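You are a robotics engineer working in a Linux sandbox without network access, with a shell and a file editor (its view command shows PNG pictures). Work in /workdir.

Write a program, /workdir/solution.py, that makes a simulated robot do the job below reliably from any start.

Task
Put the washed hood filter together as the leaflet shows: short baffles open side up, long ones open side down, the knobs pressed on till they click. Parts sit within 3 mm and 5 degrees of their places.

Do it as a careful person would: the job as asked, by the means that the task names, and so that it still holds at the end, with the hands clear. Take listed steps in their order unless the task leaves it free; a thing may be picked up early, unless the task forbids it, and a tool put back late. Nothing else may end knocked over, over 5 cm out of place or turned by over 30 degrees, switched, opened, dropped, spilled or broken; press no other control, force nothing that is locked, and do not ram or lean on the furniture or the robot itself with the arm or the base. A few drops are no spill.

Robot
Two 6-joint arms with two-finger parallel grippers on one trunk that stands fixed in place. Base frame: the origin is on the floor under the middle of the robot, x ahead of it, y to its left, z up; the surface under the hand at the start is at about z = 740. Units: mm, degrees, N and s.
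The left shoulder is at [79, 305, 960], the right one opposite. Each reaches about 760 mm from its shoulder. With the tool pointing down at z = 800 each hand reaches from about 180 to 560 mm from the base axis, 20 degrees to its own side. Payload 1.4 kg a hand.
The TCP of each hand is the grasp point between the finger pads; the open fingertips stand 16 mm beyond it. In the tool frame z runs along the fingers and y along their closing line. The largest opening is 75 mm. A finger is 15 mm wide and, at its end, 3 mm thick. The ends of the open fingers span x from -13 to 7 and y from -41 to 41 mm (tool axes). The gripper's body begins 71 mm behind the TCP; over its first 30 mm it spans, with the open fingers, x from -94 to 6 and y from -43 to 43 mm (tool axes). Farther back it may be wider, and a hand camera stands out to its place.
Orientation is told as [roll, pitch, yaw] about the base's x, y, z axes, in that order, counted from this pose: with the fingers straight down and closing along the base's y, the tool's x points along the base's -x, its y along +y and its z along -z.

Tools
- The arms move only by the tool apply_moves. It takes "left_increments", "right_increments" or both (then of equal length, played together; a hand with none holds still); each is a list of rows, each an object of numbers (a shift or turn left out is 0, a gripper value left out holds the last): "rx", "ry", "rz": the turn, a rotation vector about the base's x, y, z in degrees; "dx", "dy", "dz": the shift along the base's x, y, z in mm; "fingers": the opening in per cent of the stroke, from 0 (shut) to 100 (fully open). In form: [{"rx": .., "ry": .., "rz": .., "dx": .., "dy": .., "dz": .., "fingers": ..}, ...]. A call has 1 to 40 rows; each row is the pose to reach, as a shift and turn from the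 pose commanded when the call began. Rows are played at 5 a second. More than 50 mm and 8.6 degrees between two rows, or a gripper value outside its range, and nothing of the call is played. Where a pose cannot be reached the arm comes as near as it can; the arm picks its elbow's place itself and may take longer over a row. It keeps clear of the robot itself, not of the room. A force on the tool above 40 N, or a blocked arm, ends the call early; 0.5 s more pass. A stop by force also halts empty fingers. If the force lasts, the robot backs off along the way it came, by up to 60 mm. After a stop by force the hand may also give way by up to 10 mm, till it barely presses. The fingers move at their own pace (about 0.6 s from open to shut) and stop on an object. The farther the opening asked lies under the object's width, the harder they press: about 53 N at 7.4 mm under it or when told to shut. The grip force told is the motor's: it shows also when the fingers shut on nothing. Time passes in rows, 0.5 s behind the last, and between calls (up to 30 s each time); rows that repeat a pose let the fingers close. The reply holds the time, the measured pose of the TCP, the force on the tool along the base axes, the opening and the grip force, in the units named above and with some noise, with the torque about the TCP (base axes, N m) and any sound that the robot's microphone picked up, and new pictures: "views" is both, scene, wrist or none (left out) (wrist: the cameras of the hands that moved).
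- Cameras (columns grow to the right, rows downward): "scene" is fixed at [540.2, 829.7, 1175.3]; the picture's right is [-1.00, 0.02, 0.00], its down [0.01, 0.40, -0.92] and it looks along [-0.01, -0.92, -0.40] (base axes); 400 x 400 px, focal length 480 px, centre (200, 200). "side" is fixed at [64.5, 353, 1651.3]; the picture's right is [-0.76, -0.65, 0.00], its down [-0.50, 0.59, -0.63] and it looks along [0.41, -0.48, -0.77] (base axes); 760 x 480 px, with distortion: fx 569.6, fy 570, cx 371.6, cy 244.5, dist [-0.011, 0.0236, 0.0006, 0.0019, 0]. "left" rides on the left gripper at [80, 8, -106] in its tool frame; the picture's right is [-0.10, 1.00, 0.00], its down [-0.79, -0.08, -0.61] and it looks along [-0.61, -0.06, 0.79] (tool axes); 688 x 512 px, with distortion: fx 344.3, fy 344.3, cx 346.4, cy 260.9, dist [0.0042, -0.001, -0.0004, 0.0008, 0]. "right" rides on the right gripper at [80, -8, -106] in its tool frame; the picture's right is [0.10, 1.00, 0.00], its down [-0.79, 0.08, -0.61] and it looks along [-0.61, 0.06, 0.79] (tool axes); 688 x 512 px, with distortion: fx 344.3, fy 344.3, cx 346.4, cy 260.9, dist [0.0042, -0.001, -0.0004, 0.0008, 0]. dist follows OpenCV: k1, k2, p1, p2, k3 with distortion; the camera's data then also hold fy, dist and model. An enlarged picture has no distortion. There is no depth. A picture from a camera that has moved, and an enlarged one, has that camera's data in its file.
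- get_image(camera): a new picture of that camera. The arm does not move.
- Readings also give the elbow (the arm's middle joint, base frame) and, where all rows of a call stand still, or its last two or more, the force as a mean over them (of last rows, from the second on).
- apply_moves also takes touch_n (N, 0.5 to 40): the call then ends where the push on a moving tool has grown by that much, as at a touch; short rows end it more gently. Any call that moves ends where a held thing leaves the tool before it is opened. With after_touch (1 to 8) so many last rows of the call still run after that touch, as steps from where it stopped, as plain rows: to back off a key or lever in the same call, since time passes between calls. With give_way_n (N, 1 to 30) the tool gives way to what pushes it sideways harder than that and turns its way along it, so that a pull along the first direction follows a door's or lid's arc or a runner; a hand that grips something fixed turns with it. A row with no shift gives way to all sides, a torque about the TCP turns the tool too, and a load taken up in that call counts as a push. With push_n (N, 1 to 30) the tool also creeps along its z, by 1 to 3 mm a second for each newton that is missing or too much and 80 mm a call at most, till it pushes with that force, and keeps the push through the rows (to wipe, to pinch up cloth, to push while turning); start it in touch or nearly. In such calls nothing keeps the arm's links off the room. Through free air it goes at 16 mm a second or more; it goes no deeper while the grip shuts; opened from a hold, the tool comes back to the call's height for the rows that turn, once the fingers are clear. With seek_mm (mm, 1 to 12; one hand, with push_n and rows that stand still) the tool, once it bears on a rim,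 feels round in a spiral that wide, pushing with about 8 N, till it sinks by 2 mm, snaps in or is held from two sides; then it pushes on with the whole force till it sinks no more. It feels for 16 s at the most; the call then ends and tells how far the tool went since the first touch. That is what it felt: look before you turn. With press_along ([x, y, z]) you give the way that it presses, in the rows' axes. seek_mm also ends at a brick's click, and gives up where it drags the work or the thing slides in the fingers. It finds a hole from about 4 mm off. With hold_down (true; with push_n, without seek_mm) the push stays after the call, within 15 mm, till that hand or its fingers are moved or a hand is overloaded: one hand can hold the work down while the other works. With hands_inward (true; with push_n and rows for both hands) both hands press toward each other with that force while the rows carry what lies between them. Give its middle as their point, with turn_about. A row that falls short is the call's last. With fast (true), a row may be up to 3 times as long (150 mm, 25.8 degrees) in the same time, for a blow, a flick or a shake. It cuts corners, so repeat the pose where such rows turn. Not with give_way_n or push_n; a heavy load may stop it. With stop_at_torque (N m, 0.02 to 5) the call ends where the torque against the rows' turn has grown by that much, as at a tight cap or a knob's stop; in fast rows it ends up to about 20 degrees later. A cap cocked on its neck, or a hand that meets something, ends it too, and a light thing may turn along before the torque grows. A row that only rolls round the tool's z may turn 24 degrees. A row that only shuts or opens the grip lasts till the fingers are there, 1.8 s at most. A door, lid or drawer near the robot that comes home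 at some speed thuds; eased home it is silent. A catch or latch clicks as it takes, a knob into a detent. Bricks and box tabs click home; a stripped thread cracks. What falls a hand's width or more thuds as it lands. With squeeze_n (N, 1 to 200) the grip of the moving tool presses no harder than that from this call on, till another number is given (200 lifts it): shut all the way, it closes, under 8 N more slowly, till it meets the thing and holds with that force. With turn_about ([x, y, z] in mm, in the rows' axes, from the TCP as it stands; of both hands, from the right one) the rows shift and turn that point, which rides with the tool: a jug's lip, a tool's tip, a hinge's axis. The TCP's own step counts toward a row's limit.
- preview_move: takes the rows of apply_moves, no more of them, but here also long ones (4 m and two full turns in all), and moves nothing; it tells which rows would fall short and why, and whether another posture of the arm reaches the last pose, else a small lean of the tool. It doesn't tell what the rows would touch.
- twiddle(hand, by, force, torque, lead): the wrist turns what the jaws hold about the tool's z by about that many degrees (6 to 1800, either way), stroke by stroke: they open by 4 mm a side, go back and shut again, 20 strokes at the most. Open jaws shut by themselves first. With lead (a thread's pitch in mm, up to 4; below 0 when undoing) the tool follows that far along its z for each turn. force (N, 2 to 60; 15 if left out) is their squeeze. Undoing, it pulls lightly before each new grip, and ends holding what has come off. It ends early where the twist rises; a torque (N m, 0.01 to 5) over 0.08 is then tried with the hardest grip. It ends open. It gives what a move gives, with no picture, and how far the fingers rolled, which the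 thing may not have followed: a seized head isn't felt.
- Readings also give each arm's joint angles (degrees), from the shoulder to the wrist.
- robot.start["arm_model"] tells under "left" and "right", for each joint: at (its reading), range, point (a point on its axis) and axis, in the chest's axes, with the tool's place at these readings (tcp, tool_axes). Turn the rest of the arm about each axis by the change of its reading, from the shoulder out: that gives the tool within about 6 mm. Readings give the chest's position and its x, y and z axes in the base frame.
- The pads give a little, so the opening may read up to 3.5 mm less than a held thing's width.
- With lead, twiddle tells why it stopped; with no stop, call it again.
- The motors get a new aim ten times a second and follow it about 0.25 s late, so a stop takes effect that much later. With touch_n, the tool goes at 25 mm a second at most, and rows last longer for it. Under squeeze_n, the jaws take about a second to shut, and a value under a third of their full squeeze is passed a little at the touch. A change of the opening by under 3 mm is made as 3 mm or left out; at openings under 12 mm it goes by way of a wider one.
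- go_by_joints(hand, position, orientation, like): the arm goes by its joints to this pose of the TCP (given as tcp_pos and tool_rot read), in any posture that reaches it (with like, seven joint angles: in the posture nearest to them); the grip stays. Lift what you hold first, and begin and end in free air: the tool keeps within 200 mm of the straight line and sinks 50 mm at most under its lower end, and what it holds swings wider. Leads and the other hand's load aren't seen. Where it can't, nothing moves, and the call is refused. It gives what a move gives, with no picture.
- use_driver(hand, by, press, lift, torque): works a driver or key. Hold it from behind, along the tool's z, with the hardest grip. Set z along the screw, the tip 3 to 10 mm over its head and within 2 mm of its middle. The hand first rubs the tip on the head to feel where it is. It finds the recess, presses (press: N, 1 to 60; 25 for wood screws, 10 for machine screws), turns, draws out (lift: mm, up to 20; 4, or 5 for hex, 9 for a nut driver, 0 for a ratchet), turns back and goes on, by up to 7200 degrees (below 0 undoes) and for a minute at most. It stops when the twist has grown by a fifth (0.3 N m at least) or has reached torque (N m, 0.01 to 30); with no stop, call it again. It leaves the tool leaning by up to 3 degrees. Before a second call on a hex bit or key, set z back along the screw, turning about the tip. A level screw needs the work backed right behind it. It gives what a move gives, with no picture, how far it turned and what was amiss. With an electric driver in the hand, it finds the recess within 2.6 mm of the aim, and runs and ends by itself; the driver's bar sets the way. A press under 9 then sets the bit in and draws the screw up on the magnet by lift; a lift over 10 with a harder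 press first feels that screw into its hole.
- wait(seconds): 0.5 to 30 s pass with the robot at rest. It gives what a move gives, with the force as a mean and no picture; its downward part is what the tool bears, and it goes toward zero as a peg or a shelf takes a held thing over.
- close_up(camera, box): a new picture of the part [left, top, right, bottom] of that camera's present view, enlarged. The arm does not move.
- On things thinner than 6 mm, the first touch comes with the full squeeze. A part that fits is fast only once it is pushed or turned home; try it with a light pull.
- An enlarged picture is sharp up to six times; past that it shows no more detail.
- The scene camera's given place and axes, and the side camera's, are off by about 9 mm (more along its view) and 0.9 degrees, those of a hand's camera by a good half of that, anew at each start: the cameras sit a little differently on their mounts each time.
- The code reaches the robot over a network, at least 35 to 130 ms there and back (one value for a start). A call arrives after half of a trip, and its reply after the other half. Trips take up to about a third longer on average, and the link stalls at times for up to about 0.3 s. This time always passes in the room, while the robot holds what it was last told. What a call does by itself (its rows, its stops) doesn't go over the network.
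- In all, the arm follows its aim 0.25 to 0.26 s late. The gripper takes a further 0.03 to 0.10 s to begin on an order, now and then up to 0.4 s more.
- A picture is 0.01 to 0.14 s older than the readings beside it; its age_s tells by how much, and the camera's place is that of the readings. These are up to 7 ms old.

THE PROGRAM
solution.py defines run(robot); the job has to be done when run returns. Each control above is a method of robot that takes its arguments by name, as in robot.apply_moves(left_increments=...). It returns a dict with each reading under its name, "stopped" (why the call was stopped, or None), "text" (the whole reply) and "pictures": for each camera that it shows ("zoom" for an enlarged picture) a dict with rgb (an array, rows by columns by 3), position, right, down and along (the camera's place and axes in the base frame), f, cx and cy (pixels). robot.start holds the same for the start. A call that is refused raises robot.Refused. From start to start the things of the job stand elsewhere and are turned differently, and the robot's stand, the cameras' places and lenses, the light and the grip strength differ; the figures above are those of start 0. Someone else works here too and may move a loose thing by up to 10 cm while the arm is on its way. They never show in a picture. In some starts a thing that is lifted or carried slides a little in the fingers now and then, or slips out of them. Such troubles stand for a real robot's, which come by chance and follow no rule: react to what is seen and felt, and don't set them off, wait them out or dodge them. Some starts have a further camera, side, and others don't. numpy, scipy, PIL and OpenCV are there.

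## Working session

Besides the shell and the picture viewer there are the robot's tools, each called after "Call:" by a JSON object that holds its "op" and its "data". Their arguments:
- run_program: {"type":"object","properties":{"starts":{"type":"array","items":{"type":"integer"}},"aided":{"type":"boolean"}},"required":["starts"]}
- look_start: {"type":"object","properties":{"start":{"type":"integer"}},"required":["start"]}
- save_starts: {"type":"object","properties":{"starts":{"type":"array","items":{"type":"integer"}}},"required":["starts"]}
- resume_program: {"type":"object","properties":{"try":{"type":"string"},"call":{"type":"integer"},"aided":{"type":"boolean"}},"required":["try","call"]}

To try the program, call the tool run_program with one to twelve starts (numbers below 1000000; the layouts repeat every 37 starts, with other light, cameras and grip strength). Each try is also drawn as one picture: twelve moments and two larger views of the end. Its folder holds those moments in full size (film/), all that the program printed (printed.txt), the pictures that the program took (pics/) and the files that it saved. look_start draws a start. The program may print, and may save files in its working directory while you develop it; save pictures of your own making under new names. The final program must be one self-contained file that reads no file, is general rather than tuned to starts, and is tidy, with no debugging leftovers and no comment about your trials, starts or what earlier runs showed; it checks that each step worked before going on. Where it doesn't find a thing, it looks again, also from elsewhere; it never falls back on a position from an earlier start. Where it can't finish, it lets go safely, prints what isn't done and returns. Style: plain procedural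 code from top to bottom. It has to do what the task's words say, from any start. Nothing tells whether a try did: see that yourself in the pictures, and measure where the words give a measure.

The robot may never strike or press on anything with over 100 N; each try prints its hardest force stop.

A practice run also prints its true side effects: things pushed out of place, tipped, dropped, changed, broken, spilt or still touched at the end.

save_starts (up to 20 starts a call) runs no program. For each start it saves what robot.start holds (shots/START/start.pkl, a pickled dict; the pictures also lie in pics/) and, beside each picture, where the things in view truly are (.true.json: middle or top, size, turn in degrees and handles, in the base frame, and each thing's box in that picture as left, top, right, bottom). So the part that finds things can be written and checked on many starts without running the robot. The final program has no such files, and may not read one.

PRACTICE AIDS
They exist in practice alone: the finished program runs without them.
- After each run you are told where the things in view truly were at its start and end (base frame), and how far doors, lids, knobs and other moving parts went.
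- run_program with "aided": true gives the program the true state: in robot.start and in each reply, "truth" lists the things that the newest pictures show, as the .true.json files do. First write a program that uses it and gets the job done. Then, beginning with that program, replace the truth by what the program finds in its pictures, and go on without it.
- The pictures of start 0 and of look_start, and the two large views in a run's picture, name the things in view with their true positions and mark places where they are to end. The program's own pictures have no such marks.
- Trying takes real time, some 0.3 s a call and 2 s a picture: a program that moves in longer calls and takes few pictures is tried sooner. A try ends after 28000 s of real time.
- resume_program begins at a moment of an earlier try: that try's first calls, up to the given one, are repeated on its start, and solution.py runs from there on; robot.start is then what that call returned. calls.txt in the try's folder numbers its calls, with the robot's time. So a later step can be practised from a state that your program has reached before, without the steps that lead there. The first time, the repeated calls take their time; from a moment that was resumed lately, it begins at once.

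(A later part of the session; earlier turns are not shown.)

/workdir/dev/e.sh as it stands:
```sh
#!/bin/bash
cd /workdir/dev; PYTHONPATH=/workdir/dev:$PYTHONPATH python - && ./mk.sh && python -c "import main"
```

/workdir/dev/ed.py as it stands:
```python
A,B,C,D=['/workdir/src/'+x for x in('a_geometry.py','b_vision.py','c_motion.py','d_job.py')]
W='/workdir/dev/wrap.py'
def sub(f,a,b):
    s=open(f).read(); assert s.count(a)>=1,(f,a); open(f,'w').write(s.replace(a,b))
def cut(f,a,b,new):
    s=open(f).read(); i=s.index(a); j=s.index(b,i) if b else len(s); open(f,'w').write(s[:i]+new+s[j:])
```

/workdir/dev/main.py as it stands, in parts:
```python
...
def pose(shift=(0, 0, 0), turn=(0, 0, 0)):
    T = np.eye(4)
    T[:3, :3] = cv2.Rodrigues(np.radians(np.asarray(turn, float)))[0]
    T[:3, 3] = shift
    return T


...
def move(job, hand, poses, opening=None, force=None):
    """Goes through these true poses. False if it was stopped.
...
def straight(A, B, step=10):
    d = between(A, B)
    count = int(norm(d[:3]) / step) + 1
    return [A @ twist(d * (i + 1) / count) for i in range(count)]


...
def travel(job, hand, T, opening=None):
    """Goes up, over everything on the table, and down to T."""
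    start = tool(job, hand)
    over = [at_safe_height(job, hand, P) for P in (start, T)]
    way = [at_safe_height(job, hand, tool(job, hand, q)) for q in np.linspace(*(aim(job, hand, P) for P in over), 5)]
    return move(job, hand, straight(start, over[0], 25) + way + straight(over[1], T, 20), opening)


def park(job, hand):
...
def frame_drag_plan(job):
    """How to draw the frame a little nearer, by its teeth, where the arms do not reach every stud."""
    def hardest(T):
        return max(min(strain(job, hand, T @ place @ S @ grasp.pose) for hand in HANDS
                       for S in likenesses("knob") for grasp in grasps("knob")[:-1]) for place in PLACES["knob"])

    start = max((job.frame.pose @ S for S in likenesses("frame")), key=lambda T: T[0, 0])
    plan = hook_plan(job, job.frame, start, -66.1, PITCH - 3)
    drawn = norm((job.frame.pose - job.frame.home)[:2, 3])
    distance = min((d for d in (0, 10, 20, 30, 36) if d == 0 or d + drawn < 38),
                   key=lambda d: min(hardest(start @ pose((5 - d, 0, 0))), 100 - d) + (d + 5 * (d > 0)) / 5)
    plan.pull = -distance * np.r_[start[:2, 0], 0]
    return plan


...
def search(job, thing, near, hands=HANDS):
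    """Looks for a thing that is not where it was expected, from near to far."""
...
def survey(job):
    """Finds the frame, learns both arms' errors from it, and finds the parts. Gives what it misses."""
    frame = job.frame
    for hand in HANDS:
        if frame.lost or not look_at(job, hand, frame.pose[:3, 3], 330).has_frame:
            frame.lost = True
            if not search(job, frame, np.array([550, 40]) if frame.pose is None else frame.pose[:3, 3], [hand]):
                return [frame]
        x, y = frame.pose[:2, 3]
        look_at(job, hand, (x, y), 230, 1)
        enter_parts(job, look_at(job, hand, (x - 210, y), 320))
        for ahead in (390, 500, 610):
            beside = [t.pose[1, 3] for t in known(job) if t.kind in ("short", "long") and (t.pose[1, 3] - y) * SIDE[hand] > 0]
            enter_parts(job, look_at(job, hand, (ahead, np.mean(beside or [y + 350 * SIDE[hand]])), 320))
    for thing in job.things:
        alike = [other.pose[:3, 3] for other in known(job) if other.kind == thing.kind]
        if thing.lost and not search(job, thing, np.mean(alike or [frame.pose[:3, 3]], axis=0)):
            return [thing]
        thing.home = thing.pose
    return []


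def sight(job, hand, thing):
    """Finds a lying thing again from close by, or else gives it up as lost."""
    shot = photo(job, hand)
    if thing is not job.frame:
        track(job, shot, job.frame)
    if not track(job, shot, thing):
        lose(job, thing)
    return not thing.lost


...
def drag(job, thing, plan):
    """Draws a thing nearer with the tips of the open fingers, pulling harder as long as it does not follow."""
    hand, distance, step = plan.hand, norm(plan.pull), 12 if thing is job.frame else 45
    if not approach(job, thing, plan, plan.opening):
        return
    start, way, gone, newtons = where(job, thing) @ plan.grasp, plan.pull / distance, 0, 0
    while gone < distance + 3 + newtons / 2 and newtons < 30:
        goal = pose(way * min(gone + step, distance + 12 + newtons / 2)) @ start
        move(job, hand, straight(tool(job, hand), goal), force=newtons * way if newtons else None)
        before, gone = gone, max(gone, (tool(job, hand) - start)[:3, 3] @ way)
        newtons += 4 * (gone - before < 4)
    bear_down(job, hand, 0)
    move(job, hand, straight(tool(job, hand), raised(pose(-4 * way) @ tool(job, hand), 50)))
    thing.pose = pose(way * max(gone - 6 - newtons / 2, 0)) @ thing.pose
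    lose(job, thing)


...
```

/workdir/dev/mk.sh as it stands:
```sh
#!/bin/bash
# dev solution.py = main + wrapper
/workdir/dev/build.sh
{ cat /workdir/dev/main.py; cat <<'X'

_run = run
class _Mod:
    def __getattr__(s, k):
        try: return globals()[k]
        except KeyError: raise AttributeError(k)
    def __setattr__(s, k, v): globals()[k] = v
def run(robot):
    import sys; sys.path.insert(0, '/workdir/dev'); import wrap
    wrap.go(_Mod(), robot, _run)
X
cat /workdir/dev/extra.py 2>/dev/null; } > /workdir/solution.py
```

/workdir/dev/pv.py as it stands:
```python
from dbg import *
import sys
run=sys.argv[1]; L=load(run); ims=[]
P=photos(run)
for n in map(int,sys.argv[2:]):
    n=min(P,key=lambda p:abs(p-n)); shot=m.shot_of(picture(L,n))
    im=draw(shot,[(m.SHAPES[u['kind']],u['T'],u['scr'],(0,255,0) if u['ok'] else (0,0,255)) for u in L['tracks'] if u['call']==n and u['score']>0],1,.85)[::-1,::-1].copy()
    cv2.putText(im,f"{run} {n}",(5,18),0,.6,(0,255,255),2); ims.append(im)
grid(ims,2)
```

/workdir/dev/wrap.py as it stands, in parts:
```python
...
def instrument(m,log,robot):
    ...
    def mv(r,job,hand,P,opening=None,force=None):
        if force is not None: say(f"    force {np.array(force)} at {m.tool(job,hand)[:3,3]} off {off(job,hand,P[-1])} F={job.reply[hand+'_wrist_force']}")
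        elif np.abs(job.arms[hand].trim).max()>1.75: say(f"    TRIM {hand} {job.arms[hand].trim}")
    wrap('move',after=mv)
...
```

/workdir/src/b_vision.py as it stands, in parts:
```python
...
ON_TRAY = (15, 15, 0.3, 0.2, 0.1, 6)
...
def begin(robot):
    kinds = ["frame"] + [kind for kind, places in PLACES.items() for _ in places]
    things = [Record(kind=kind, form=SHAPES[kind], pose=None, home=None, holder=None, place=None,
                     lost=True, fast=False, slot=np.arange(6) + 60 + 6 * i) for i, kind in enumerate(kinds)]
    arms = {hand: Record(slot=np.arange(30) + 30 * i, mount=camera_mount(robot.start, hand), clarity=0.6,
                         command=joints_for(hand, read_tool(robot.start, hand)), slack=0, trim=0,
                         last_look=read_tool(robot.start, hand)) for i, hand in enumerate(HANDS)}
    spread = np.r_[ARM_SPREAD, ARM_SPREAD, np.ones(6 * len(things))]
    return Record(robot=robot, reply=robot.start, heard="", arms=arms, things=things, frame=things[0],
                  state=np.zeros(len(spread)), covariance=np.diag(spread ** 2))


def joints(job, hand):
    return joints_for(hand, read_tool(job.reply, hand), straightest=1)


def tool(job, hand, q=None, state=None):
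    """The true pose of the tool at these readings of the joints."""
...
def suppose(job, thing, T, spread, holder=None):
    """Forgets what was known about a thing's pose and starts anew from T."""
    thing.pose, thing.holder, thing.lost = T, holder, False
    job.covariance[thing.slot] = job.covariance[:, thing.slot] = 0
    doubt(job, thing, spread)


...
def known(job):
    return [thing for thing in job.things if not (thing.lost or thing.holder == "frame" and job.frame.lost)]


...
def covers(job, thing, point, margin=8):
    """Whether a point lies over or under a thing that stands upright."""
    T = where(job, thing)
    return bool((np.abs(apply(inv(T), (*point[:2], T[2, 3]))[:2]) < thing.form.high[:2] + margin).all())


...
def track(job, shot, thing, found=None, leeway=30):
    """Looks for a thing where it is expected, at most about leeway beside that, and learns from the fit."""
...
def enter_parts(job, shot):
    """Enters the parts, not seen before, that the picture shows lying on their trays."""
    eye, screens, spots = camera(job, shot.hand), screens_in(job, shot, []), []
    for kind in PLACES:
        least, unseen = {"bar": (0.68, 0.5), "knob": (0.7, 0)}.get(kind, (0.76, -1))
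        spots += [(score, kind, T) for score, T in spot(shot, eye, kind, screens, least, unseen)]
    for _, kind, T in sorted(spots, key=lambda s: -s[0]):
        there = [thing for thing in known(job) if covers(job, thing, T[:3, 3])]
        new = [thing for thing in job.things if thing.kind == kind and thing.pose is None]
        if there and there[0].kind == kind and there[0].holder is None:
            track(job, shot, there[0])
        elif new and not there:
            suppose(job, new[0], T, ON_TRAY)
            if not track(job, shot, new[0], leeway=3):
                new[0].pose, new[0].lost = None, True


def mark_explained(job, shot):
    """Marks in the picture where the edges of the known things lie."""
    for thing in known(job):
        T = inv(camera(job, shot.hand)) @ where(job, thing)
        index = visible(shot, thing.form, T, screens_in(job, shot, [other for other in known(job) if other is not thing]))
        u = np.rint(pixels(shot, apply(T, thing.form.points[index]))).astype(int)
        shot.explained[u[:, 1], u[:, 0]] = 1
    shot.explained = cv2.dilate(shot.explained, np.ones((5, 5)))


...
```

```bash
cd /workdir; grep "TRIM\|STOP\|TEXT" runs/016_start14/trace.txt | cut -c1-150 | head -8; cd dev; python pv.py 016_start12 7 22
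```

```text
  45    STOP stopped in row 2 (left hand): the arm was blocked (hand on something outside); the commanded pose is now the measured one
  46    STOP stopped in row 6 (left hand): the arm was blocked (hand on something outside); the commanded pose is now the measured one
  47    STOP stopped in row 7 (left hand): the arm was blocked (hand on something outside); the commanded pose is now the measured one
  48    STOP stopped in row 8 (left hand): the arm was blocked (hand on something outside); the commanded pose is now the measured one
  51     TRIM left [-0.1 -0.9  0.3 -1.8  0.9  0.1]
  56     TRIM left [-0.1 -0.4 -0.2 -1.8  1.2  0.7]
  59     TRIM left [-0.1 -0.6 -0.1 -1.8  1.2  0.5]
  61     TRIM left [ 0.1 -0.6 -0.2 -1.8  1.1  0.9]
```

View /workdir/dev/m.png

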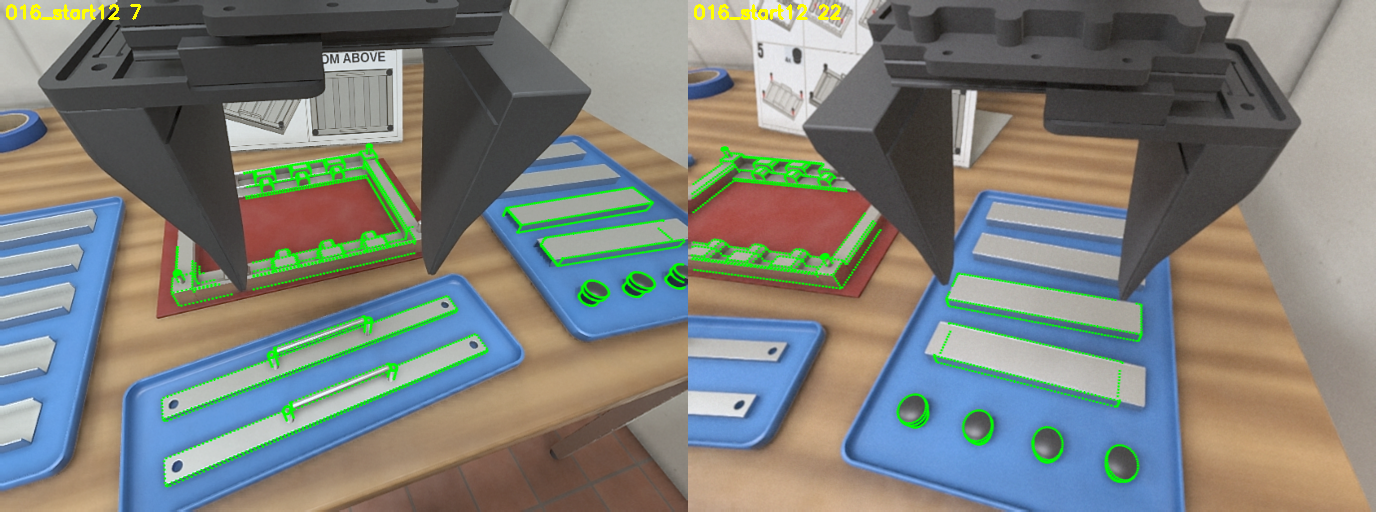

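```bash
cd /workdir/dev; ./e.sh <<'X'
from ed import *
cut(B,'    for _, kind, T in sorted(spots, key=lambda s: -s[0]):','def mark_explained','''    for score, kind, T in sorted(spots, key=lambda s: -s[0]):
        there = [thing for thing in known(job) if covers(job, thing, T[:3, 3])]
        new = next((thing for thing in job.things if thing.kind == kind and thing.pose is None), None)
        if there and there[0].kind == kind:
            there[0].match = max(there[0].match, score)
            track(job, shot, there[0])
        elif new and all(other.match < score for other in there):
            for other in there:
                other.lost = True
            suppose(job, new, T, ON_TRAY)
            new.match, fits = score, track(job, shot, new, leeway=3)
            for other in there:
                other.lost = False
            for mistaken in there if fits else [new]:
                mistaken.pose, mistaken.lost = None, True


''')
sub(B,'''"""Enters the parts, not seen before, that the picture shows lying on their trays."""''','''"""Enters the parts that the picture shows on their trays. Where two kinds fit, the better match stays."""''')
sub(B,"lost=True, fast=False, slot","lost=True, fast=False, match=np.inf, slot")
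cut(D,'''    for thing in job.things:
        alike =''','def sight','''    for _ in job.things:
        for thing in [thing for thing in job.things if thing.lost][:1]:
            alike = [other.pose[:3, 3] for other in known(job) if other.kind == thing.kind]
            if not search(job, thing, np.mean(alike or [frame.pose[:3, 3]], axis=0)):
                return [thing]
    for thing in job.things:
        thing.home = thing.pose
    return [thing for thing in job.things if thing.lost]


''')
sub(C,'''    return move(job, hand, straight(start, over[0], 25) + way + straight(over[1], T, 20), opening)
''','''    move(job, hand, straight(start, over[0], 25) + way + straight(over[1], T, 20), opening)
    arm.command, arm.trim = joints(job, hand) + arm.slack, 0
''')
sub(C,'''    start = tool(job, hand)
    over =''','''    arm, start = job.arms[hand], tool(job, hand)
    over =''')
sub(C,'''"""Goes up, over everything on the table, and down to T."""''','''"""Goes up, over everything on the table, and down to T. There, in free air, the trim begins anew."""''')
sub(D,"newtons / 2","newtons / 3")
sub(C,"for d in (0, 10, 20, 30, 36) if d == 0 or d + drawn < 38","for d in (0, 10, 20, 30) if d == 0 or d + drawn < 31")
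sub(W,"elif np.abs(job.arms[hand].trim).max()>1.75","elif np.max(np.abs(job.arms[hand].trim))>1.75")
X
sed -i "s/err.append(f\"{th.kind\[0\]}{m.norm(np.array(g\['centre'\]\[:2\])-th.pose\[:2,3\]):.0f}\"/err.append(f\"{th.kind[0]}{min(th.match,1)*100:.0f}\"/" t4.py; export OMP_NUM_THREADS=1; (python t4.py 016_start12 016_start2 016_start3 013_start11 & python t4.py 016_start4 016_start6 016_start10 016_start19; wait)
```

```text
016_start4 F t t7 t11 t12 t12 t t t12 t14 t16 t16  f100 s100 s100 s100 s100 s100 l100 l100 l100 l100 b92 b91 k91 k93 k88 k84 [np.float64(0.61), np.float64(0.7)] 53
016_start12 F t t8 t10 t12 t12 t t t12 t13 t15 t15  f100 s100 s100 s100 s100 l100 l100 l100 l100 b87 b93 k84 k83 k83 k90 [np.float64(0.69), np.float64(0.65)] 53
016_start6 F t t8 t12 t13 t13 t t t13 t14 t15 t16  f100 s100 s100 s100 s100 s100 l100 l100 l100 l100 b88 b88 k86 k85 k89 k82 [np.float64(0.67), np.float64(0.68)] 51
016_start2 F t t8 t11 t12 t13 t t t13 t13 t15 t16  f100 s100 s100 s100 s100 s100 l100 l100 l100 l100 b92 b91 k87 k86 k91 k95 [np.float64(0.66), np.float64(0.67)] 53
016_start10 F t t7 t12 t12 t12 t t t12 t14 t16 t16  f100 s100 s100 s100 s100 s100 l100 l100 l100 l100 b86 b84 k87 k83 k82 k95 [np.float64(0.69), np.float64(0.68)] 56
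016_start3 F t t7 t12 t12 t12 t t t12 t13 t15 t16  f100 s100 s100 s100 s100 s100 l100 l100 l100 l100 b94 b89 k92 k87 k82 k91 [np.float64(0.67), np.float64(0.68)] 55
016_start19 F t t7 t11 t12 t12 t t t12 t13 t15 t16  f100 s100 s100 s100 s100 s100 l100 l100 l100 l100 b89 b86 k88 k89 k86 k93 [np.float64(0.62), np.float64(0.71)] 55
013_start11 F t t8 t13 t13 t13 t t t13 t14 t15 t16  f100 s100 s100 s100 s100 s100 l100 l100 l100 l100 b88 b88 k99 k94 k87 k99 [np.float64(0.62), np.float64(0.71)] 55
```

Call:
{"op": "run_program", "data": {"starts": [2,3,4,6,10,12,14,19], "aided": true}}

```text
start 2: the program ran to its end; ended at 847 s after 516 calls; force stops 0; side effects: none; picture: runs/017_start2/film.png
truly, at the start (base frame, mm): filter frame middle [538.0, 91.0, 763.0], turned -91.0 degrees; short baffle middle [341.0, 449.0, 750.0], turned 4.0 degrees; short baffle middle [403.0, 456.0, 750.0], turned 2.0 degrees; short baffle middle [466.0, 454.0, 750.0], turned 4.0 degrees; short baffle middle [529.0, 461.0, 750.0], turned 2.0 degrees; short baffle middle [592.0, 460.0, 750.0], turned 4.0 degrees; long baffle middle [453.0, -269.0, 750.0], turned -3.0 degrees; long baffle middle [516.0, -267.0, 750.0], turned -1.0 degrees; long baffle middle [579.0, -274.0, 750.0], turned -3.0 degrees; long baffle middle [642.0, -272.0, 750.0], turned -1.0 degrees; clamp bar middle [308.0, 133.0, 762.0], turned -89.0 degrees; clamp bar middle [356.0, 134.0, 762.0], turned -89.0 degrees; black snap knob middle [393.0, -183.0, 754.0], turned -92.0 degrees; black snap knob middle [391.0, -237.0, 754.0], turned -92.0 degrees; black snap knob middle [389.0, -291.0, 754.0], turned -92.0 degrees; black snap knob middle [387.0, -345.0, 754.0], turned -92.0 degrees
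truly, at the end (base frame, mm): filter frame middle [538.0, 91.0, 763.0], turned -91.0 degrees; short baffle middle [535.0, -13.0, 754.0], turned -91.0 degrees; short baffle middle [537.0, 38.0, 754.0], turned -91.0 degrees; short baffle middle [537.0, 90.0, 754.0], turned -91.0 degrees; short baffle middle [540.0, 143.0, 754.0], turned -92.0 degrees; short baffle middle [540.0, 195.0, 754.0], turned -91.0 degrees; long baffle middle [540.0, 169.0, 760.0], turned -91.0 degrees; long baffle middle [539.0, 116.0, 760.0], turned -91.0 degrees; long baffle middle [537.0, 64.0, 760.0], turned -91.0 degrees; long baffle middle [535.0, 13.0, 760.0], turned -91.0 degrees; clamp bar middle [627.0, 89.0, 785.0], turned -91.0 degrees; clamp bar middle [449.0, 93.0, 785.0], turned -92.0 degrees; black snap knob middle [393.0, -183.0, 754.0], turned -92.0 degrees; black snap knob middle [391.0, -237.0, 754.0], turned -92.0 degrees; black snap knob middle [389.0, -291.0, 754.0], turned -92.0 degrees; black snap knob middle [309.0, 73.0, 754.0], turned -31.0 degrees
Not done: a part (knob) could not be put in its place; the steps after it are left undone.
res +++++++++++- calls 513 real 1566 in calls 1317 cpu 157

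start 3: the program ran to its end; ended at 813 s after 483 calls; force stops 0; side effects: none; picture: runs/017_start3/film.png
truly, at the start (base frame, mm): filter frame middle [562.0, 50.0, 763.0], turned -90.0 degrees; short baffle middle [363.0, 388.0, 750.0], turned 3.0 degrees; short baffle middle [426.0, 394.0, 750.0], turned 1.0 degrees; short baffle middle [489.0, 391.0, 750.0], turned 3.0 degrees; short baffle middle [552.0, 397.0, 750.0], turned 1.0 degrees; short baffle middle [615.0, 395.0, 750.0], turned 3.0 degrees; long baffle middle [446.0, -302.0, 750.0], turned -14.0 degrees; long baffle middle [508.0, -313.0, 750.0], turned -12.0 degrees; long baffle middle [569.0, -331.0, 750.0], turned -14.0 degrees; long baffle middle [631.0, -342.0, 750.0], turned -12.0 degrees; clamp bar middle [357.0, 83.0, 762.0], turned -90.0 degrees; clamp bar middle [405.0, 83.0, 762.0], turned -90.0 degrees; black snap knob middle [404.0, -206.0, 754.0], turned -103.0 degrees; black snap knob middle [392.0, -259.0, 754.0], turned -103.0 degrees; black snap knob middle [379.0, -311.0, 754.0], turned -103.0 degrees; black snap knob middle [367.0, -364.0, 754.0], turned -103.0 degrees
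truly, at the end (base frame, mm): filter frame middle [563.0, 51.0, 763.0], turned -90.0 degrees; short baffle middle [562.0, -53.0, 754.0], turned -90.0 degrees; short baffle middle [562.0, -2.0, 754.0], turned -90.0 degrees; short baffle middle [563.0, 50.0, 754.0], turned -90.0 degrees; short baffle middle [563.0, 102.0, 754.0], turned -90.0 degrees; short baffle middle [563.0, 154.0, 754.0], turned -90.0 degrees; long baffle middle [562.0, 129.0, 760.0], turned -90.0 degrees; long baffle middle [563.0, 76.0, 760.0], turned -90.0 degrees; long baffle middle [562.0, 25.0, 760.0], turned -90.0 degrees; long baffle middle [563.0, -28.0, 760.0], turned -90.0 degrees; clamp bar middle [652.0, 51.0, 785.0], turned -90.0 degrees; clamp bar middle [474.0, 51.0, 785.0], turned -90.0 degrees; black snap knob middle [474.0, -81.0, 784.0], turned -89.0 degrees; black snap knob middle [651.0, -81.0, 784.0], turned -134.0 degrees; black snap knob middle [474.0, 183.0, 784.0], turned -14.0 degrees; black snap knob middle [651.0, 183.0, 784.0], turned 5.0 degrees
The filter is assembled.
res +++++++++++++++ calls 478 real 1634 in calls 1343 cpu 172

start 4: the program ran to its end; ended at 506 s after 302 calls; force stops 0; side effects: none; picture: runs/017_start4/film.png
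truly, at the start (base frame, mm): filter frame middle [525.0, -35.0, 763.0], turned -90.0 degrees; short baffle middle [390.0, 302.0, 750.0], turned 4.0 degrees; short baffle middle [453.0, 309.0, 750.0], turned 2.0 degrees; short baffle middle [516.0, 308.0, 750.0], turned 4.0 degrees; short baffle middle [579.0, 314.0, 750.0], turned 2.0 degrees; short baffle middle [642.0, 313.0, 750.0], turned 4.0 degrees; long baffle middle [424.0, -375.0, 750.0], turned -5.0 degrees; long baffle middle [487.0, -375.0, 750.0], turned -3.0 degrees; long baffle middle [550.0, -384.0, 750.0], turned -5.0 degrees; long baffle middle [613.0, -385.0, 750.0], turned -3.0 degrees; clamp bar middle [299.0, -54.0, 762.0], turned -88.0 degrees; clamp bar middle [347.0, -52.0, 762.0], turned -88.0 degrees; black snap knob middle [368.0, -287.0, 754.0], turned -94.0 degrees; black snap knob middle [364.0, -341.0, 754.0], turned -94.0 degrees; black snap knob middle [360.0, -395.0, 754.0], turned -94.0 degrees; black snap knob middle [355.0, -449.0, 754.0], turned -94.0 degrees
truly, at the end (base frame, mm): filter frame middle [525.0, -35.0, 763.0], turned -90.0 degrees; short baffle middle [526.0, -140.0, 754.0], turned 90.0 degrees; short baffle middle [525.0, -88.0, 754.0], turned 90.0 degrees; short baffle middle [525.0, -35.0, 754.0], turned 90.0 degrees; short baffle middle [526.0, 16.0, 754.0], turned -90.0 degrees; short baffle middle [525.0, 68.0, 754.0], turned 90.0 degrees; long baffle middle [525.0, 42.0, 760.0], turned 90.0 degrees; long baffle middle [538.0, -224.0, 767.0], turned 37.0 degrees; long baffle middle [550.0, -384.0, 750.0], turned -5.0 degrees; long baffle middle [613.0, -385.0, 750.0], turned -3.0 degrees; clamp bar middle [299.0, -54.0, 762.0], turned -88.0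 degrees; clamp bar middle [347.0, -52.0, 762.0], turned -88.0 degrees; black snap knob middle [368.0, -287.0, 754.0], turned -94.0 degrees; black snap knob middle [364.0, -341.0, 754.0], turned -94.0 degrees; black snap knob middle [360.0, -395.0, 754.0], turned -94.0 degrees; black snap knob middle [355.0, -449.0, 754.0], turned -94.0 degrees
Not done: a part (long) could not be put in its place; the steps after it are left undone.
res ++++++- calls 300 real 934 in calls 717 cpu 118

start 6: the program ran to its end; ended at 755 s after 367 calls; force stops 0; side effects: none; picture: runs/017_start6/film.png
truly, at the start (base frame, mm): filter frame middle [531.0, 44.0, 763.0], turned -87.0 degrees; short baffle middle [336.0, 425.0, 750.0], turned -5.0 degrees; short baffle middle [400.0, 422.0, 750.0], turned -7.0 degrees; short baffle middle [462.0, 411.0, 750.0], turned -5.0 degrees; short baffle middle [525.0, 409.0, 750.0], turned -7.0 degrees; short baffle middle [587.0, 398.0, 750.0], turned -5.0 degrees; long baffle middle [370.0, -307.0, 750.0], turned -4.0 degrees; long baffle middle [433.0, -306.0, 750.0], turned -2.0 degrees; long baffle middle [496.0, -313.0, 750.0], turned -4.0 degrees; long baffle middle [559.0, -312.0, 750.0], turned -2.0 degrees; clamp bar middle [317.0, 57.0, 762.0], turned -89.0 degrees; clamp bar middle [365.0, 58.0, 762.0], turned -89.0 degrees; black snap knob middle [311.0, -221.0, 754.0], turned -93.0 degrees; black snap knob middle [308.0, -275.0, 754.0], turned -93.0 degrees; black snap knob middle [306.0, -329.0, 754.0], turned -93.0 degrees; black snap knob middle [303.0, -383.0, 754.0], turned -93.0 degrees
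truly, at the end (base frame, mm): filter frame middle [531.0, 44.0, 763.0], turned -87.0 degrees; short baffle middle [537.0, -60.0, 754.0], turned -87.0 degrees; short baffle middle [534.0, -9.0, 754.0], turned -87.0 degrees; short baffle middle [532.0, 43.0, 754.0], turned -87.0 degrees; short baffle middle [528.0, 96.0, 754.0], turned -87.0 degrees; short baffle middle [525.0, 147.0, 754.0], turned 93.0 degrees; long baffle middle [527.0, 121.0, 760.0], turned -87.0 degrees; long baffle middle [529.0, 70.0, 760.0], turned -87.0 degrees; long baffle middle [532.0, 17.0, 760.0], turned -87.0 degrees; long baffle middle [573.0, -315.0, 750.0], turned 178.0 degrees; clamp bar middle [317.0, 57.0, 762.0], turned -89.0 degrees; clamp bar middle [365.0, 58.0, 762.0], turned -89.0 degrees; black snap knob middle [311.0, -222.0, 754.0], turned -93.0 degrees; black snap knob middle [308.0, -275.0, 754.0], turned -93.0 degrees; black snap knob middle [306.0, -329.0, 754.0], turned -93.0 degrees; black snap knob middle [304.0, -383.0, 754.0], turned -93.0 degrees
Not done: a part (long) could not be put in its place; the steps after it are left undone.
res ++++++++- calls 362 real 1424 in calls 1132 cpu 179

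start 10: the program ran to its end; ended at 158 s after 42 calls; force stops 0; side effects: none; picture: runs/017_start10/film.png
truly, at the start (base frame, mm): filter frame middle [548.0, 40.0, 763.0], turned -91.0 degrees; short baffle middle [378.0, 388.0, 750.0], turned 1.0 degrees; short baffle middle [441.0, 392.0, 750.0], turned -1.0 degrees; short baffle middle [504.0, 388.0, 750.0], turned 1.0 degrees; short baffle middle [567.0, 392.0, 750.0], turned -1.0 degrees; short baffle middle [630.0, 388.0, 750.0], turned 1.0 degrees; long baffle middle [381.0, -295.0, 750.0], turned 0.0 degrees; long baffle middle [444.0, -290.0, 750.0], turned 2.0 degrees; long baffle middle [507.0, -293.0, 750.0], turned 0.0 degrees; long baffle middle [570.0, -288.0, 750.0], turned 2.0 degrees; clamp bar middle [299.0, 59.0, 762.0], turned -94.0 degrees; clamp bar middle [347.0, 55.0, 762.0], turned -94.0 degrees; black snap knob middle [316.0, -213.0, 754.0], turned -89.0 degrees; black snap knob middle [317.0, -267.0, 754.0], turned -89.0 degrees; black snap knob middle [318.0, -321.0, 754.0], turned -89.0 degrees; black snap knob middle [319.0, -375.0, 754.0], turned -89.0 degrees
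truly, at the end (base frame, mm): filter frame middle [548.0, 40.0, 763.0], turned -91.0 degrees; short baffle middle [496.0, 258.0, 769.0], turned -31.0 degrees; short baffle middle [441.0, 392.0, 750.0], turned -1.0 degrees; short baffle middle [504.0, 388.0, 750.0], turned 1.0 degrees; short baffle middle [567.0, 392.0, 750.0], turned -1.0 degrees; short baffle middle [630.0, 388.0, 750.0], turned 1.0 degrees; long baffle middle [381.0, -295.0, 750.0], turned 0.0 degrees; long baffle middle [444.0, -290.0, 750.0], turned 2.0 degrees; long baffle middle [507.0, -293.0, 750.0], turned 0.0 degrees; long baffle middle [570.0, -288.0, 750.0], turned 2.0 degrees; clamp bar middle [299.0, 59.0, 762.0], turned -94.0 degrees; clamp bar middle [347.0, 55.0, 762.0], turned -94.0 degrees; black snap knob middle [316.0, -213.0, 754.0], turned -89.0 degrees; black snap knob middle [317.0, -267.0, 754.0], turned -89.0 degrees; black snap knob middle [318.0, -321.0, 754.0], turned -89.0 degrees; black snap knob middle [319.0, -375.0, 754.0], turned -89.0 degrees
Not done: a part (short) could not be put in its place; the steps after it are left undone.
res - calls 41 real 374 in calls 185 cpu 87

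start 12: the program ran to its end; ended at 772 s after 397 calls; force stops 0; side effects: none; picture: runs/017_start12/film.png
truly, at the start (base frame, mm): filter frame middle [548.0, 109.0, 763.0], turned -91.0 degrees; short baffle middle [363.0, 441.0, 750.0], turned 1.0 degrees; short baffle middle [426.0, 445.0, 750.0], turned -1.0 degrees; short baffle middle [489.0, 441.0, 750.0], turned 1.0 degrees; short baffle middle [552.0, 444.0, 750.0], turned -1.0 degrees; short baffle middle [615.0, 440.0, 750.0], turned 1.0 degrees; long baffle middle [388.0, -248.0, 750.0], turned -6.0 degrees; long baffle middle [451.0, -250.0, 750.0], turned -4.0 degrees; long baffle middle [513.0, -260.0, 750.0], turned -6.0 degrees; long baffle middle [576.0, -261.0, 750.0], turned -4.0 degrees; clamp bar middle [307.0, 118.0, 762.0], turned -85.0 degrees; clamp bar middle [355.0, 122.0, 762.0], turned -85.0 degrees; black snap knob middle [332.0, -160.0, 754.0], turned -95.0 degrees; black snap knob middle [327.0, -214.0, 754.0], turned -95.0 degrees; black snap knob middle [323.0, -268.0, 754.0], turned -95.0 degrees; black snap knob middle [318.0, -322.0, 754.0], turned -95.0 degrees
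truly, at the end (base frame, mm): filter frame middle [548.0, 109.0, 763.0], turned -91.0 degrees; short baffle middle [546.0, 5.0, 754.0], turned -91.0 degrees; short baffle middle [548.0, 57.0, 754.0], turned -91.0 degrees; short baffle middle [548.0, 109.0, 754.0], turned -91.0 degrees; short baffle middle [549.0, 161.0, 754.0], turned -91.0 degrees; short baffle middle [550.0, 213.0, 754.0], turned -91.0 degrees; long baffle middle [548.0, 187.0, 760.0], turned 90.0 degrees; long baffle middle [549.0, 135.0, 760.0], turned -91.0 degrees; long baffle middle [548.0, 83.0, 760.0], turned -91.0 degrees; long baffle middle [546.0, 31.0, 760.0], turned -90.0 degrees; clamp bar middle [637.0, 109.0, 785.0], turned -91.0 degrees; clamp bar middle [460.0, 110.0, 785.0], turned -91.0 degrees; black snap knob middle [332.0, -160.0, 754.0], turned -95.0 degrees; black snap knob middle [327.0, -214.0, 754.0], turned -95.0 degrees; black snap knob middle [509.0, -19.0, 772.0], turned -49.0 degrees; black snap knob middle [638.0, 240.0, 784.0], turned -34.0 degrees
f(*a,**k)
  File "solution.py", line 1355, in fill
    if thing.lost and not search(job, thing, thing.pose[:3, 3]):
                          ~~~~~~^^^^^^^^^^^^^^^^^^^^^^^^^^^^^^^
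  File "/workdir/dev/wrap.py", line 33, in g
    r=f(*a,**k)
  File "solution.py", line 1431, in search
    r=_search(job,thing,near,*a); job.views=-999
  File "solution.py", line 1087, in search
    shot = look_at(job, hand, point)
  File "solution.py", line 1436, in look_at
    if job.views>7: raise SystemError('search too long')
                    ^^^^^^^^^^^^^^^^^^^^^^^^^^^^^^^^^^^^
SystemError: search too long

res ++++++++++++ calls 392 real 1470 in calls 1154 cpu 219

start 14: the program ran to its end; ended at 590 s after 335 calls; force stops 0; side effects: none; picture: runs/017_start14/film.png
truly, at the start (base frame, mm): filter frame middle [623.0, 96.0, 763.0], turned -89.0 degrees; short baffle middle [423.0, 432.0, 750.0], turned 12.0 degrees; short baffle middle [484.0, 448.0, 750.0], turned 10.0 degrees; short baffle middle [547.0, 456.0, 750.0], turned 12.0 degrees; short baffle middle [608.0, 472.0, 750.0], turned 10.0 degrees; short baffle middle [670.0, 480.0, 750.0], turned 12.0 degrees; long baffle middle [504.0, -270.0, 750.0], turned 2.0 degrees; long baffle middle [567.0, -263.0, 750.0], turned 4.0 degrees; long baffle middle [630.0, -264.0, 750.0], turned 2.0 degrees; long baffle middle [692.0, -257.0, 750.0], turned 4.0 degrees; clamp bar middle [394.0, 121.0, 762.0], turned -88.0 degrees; clamp bar middle [442.0, 123.0, 762.0], turned -88.0 degrees; black snap knob middle [437.0, -191.0, 754.0], turned -87.0 degrees; black snap knob middle [439.0, -245.0, 754.0], turned -87.0 degrees; black snap knob middle [442.0, -299.0, 754.0], turned -87.0 degrees; black snap knob middle [445.0, -353.0, 754.0], turned -87.0 degrees
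truly, at the end (base frame, mm): filter frame middle [594.0, 89.0, 763.0], turned -89.0 degrees; short baffle middle [596.0, -14.0, 754.0], turned -89.0 degrees; short baffle middle [594.0, 37.0, 754.0], turned -89.0 degrees; short baffle middle [594.0, 89.0, 754.0], turned -89.0 degrees; short baffle middle [594.0, 141.0, 754.0], turned -89.0 degrees; short baffle middle [592.0, 193.0, 754.0], turned -89.0 degrees; long baffle middle [592.0, -74.0, 759.0], turned -75.0 degrees; long baffle middle [567.0, -263.0, 750.0], turned 4.0 degrees; long baffle middle [630.0, -264.0, 750.0], turned 2.0 degrees; long baffle middle [692.0, -257.0, 750.0], turned 4.0 degrees; clamp bar middle [394.0, 121.0, 762.0], turned -88.0 degrees; clamp bar middle [442.0, 123.0, 762.0], turned -88.0 degrees; black snap knob middle [437.0, -191.0, 754.0], turned -87.0 degrees; black snap knob middle [439.0, -245.0, 754.0], turned -87.0 degrees; black snap knob middle [442.0, -299.0, 754.0], turned -87.0 degrees; black snap knob middle [445.0, -353.0, 754.0], turned -87.0 degrees
Not done: a part (long) could not be put in its place; the steps after it are left undone.
res +++++- calls 334 real 1237 in calls 949 cpu 174

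start 19: the program ran to its end; ended at 772 s after 455 calls; force stops 0; side effects: none; picture: runs/017_start19/film.png
truly, at the start (base frame, mm): filter frame middle [562.0, 0.0, 763.0], turned -90.0 degrees; short baffle middle [440.0, 368.0, 750.0], turned -3.0 degrees; short baffle middle [503.0, 368.0, 750.0], turned -5.0 degrees; short baffle middle [565.0, 359.0, 750.0], turned -3.0 degrees; short baffle middle [628.0, 358.0, 750.0], turned -5.0 degrees; short baffle middle [691.0, 350.0, 750.0], turned -3.0 degrees; long baffle middle [440.0, -364.0, 750.0], turned -7.0 degrees; long baffle middle [503.0, -367.0, 750.0], turned -5.0 degrees; long baffle middle [565.0, -378.0, 750.0], turned -7.0 degrees; long baffle middle [628.0, -380.0, 750.0], turned -5.0 degrees; clamp bar middle [352.0, 4.0, 762.0], turned -89.0 degrees; clamp bar middle [400.0, 5.0, 762.0], turned -89.0 degrees; black snap knob middle [386.0, -275.0, 754.0], turned -96.0 degrees; black snap knob middle [380.0, -329.0, 754.0], turned -96.0 degrees; black snap knob middle [374.0, -383.0, 754.0], turned -96.0 degrees; black snap knob middle [369.0, -436.0, 754.0], turned -96.0 degrees
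truly, at the end (base frame, mm): filter frame middle [562.0, 0.0, 763.0], turned -90.0 degrees; short baffle middle [562.0, -105.0, 754.0], turned -90.0 degrees; short baffle middle [562.0, -52.0, 754.0], turned -90.0 degrees; short baffle middle [563.0, -1.0, 754.0], turned -90.0 degrees; short baffle middle [563.0, 52.0, 754.0], turned -90.0 degrees; short baffle middle [562.0, 104.0, 754.0], turned -90.0 degrees; long baffle middle [562.0, 78.0, 760.0], turned 90.0 degrees; long baffle middle [563.0, 26.0, 760.0], turned 90.0 degrees; long baffle middle [562.0, -26.0, 760.0], turned 90.0 degrees; long baffle middle [562.0, -78.0, 760.0], turned 90.0 degrees; clamp bar middle [651.0, -1.0, 785.0], turned -90.0 degrees; clamp bar middle [475.0, 0.0, 785.0], turned -90.0 degrees; black snap knob middle [386.0, -275.0, 754.0], turned -96.0 degrees; black snap knob middle [380.0, -329.0, 754.0], turned -96.0 degrees; black snap knob middle [530.0, -1.0, 773.0], turned -102.0 degrees; black snap knob middle [651.0, 132.0, 784.0], turned -20.0 degrees
Not done: a part (knob) could not be put in its place; the steps after it are left undone.
res ++++++++++++- calls 450 real 1480 in calls 1187 cpu 184
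```

```bash
cd /workdir; ls; ls dev; wc -l src/*.py dev/*.py; ls runs | tail -20
```

```text
dev
pics
runs
shots
solution.py
src
start0
__pycache__
ba.py
ba0.py
base.py
bl.py
bl2.py
build.sh
dbg.py
dim.py
e.sh
e1.py
e2.py
ed.py
exp_press.py
exp_seek.py
extra.py
extra_search.py
fa.py
fing.py
fits.pkl
fits2.pkl
fm.py
fr.py
fr2.py
fric.py
fric2.py
fric3.py
held.py
k1.py
k2.py
k3.py
k4.py
k5.py
k6.py
ke.py
kin.py
lag.py
lag2.py
lag3.py
lag4.py
lag5.py
lay.py
m.png
m2.png
m3.png
m_bar.png
m_knob.png
m_long.png
m_short.png
main.py
main_015.py
mk.sh
old_main.py
pm.py
pm2.py
prof.py
pv.py
rows.py
src_010
summ.py
t1.py
t2.py
t3.py
t4.py
t5.py
t6.py
t7.py
tr.py
vis.py
wrap.py
   270 src/a_geometry.py
   464 src/b_vision.py
   333 src/c_motion.py
   347 src/d_job.py
    43 dev/ba.py
    38 dev/ba0.py
    46 dev/base.py
    32 dev/bl.py
    21 dev/bl2.py
    52 dev/dbg.py
    10 dev/dim.py
   126 dev/e1.py
    33 dev/e2.py
     6 dev/ed.py
    32 dev/exp_press.py
    31 dev/exp_seek.py
    13 dev/extra.py
    11 dev/extra_search.py
    19 dev/fa.py
    23 dev/fing.py
    35 dev/fm.py
    13 dev/fr.py
     6 dev/fr2.py
    20 dev/fric.py
    22 dev/fric2.py
    21 dev/fric3.py
    23 dev/held.py
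    12 dev/k1.py
    31 dev/k2.py
    18 dev/k3.py
    15 dev/k4.py
    15 dev/k5.py
    26 dev/k6.py
    32 dev/ke.py
    58 dev/kin.py
    19 dev/lag.py
    14 dev/lag2.py
    29 dev/lag3.py
    13 dev/lag4.py
    11 dev/lag5.py
    13 dev/lay.py
  1414 dev/main.py
  1349 dev/main_015.py
   999 dev/old_main.py
    39 dev/pm.py
    17 dev/pm2.py
    17 dev/prof.py
     9 dev/pv.py
     8 dev/rows.py
    12 dev/summ.py
    23 dev/t1.py
    26 dev/t2.py
    29 dev/t3.py
    22 dev/t4.py
    14 dev/t5.py
    15 dev/t6.py
    16 dev/t7.py
    22 dev/tr.py
   124 dev/vis.py
    84 dev/wrap.py
  6635 total
015_start18
015_start5
015_start7
015_start9
016_start10
016_start12
016_start14
016_start19
016_start2
016_start3
016_start4
016_start6
017_start10
017_start12
017_start14
017_start19
017_start2
017_start3
017_start4
017_start6
```

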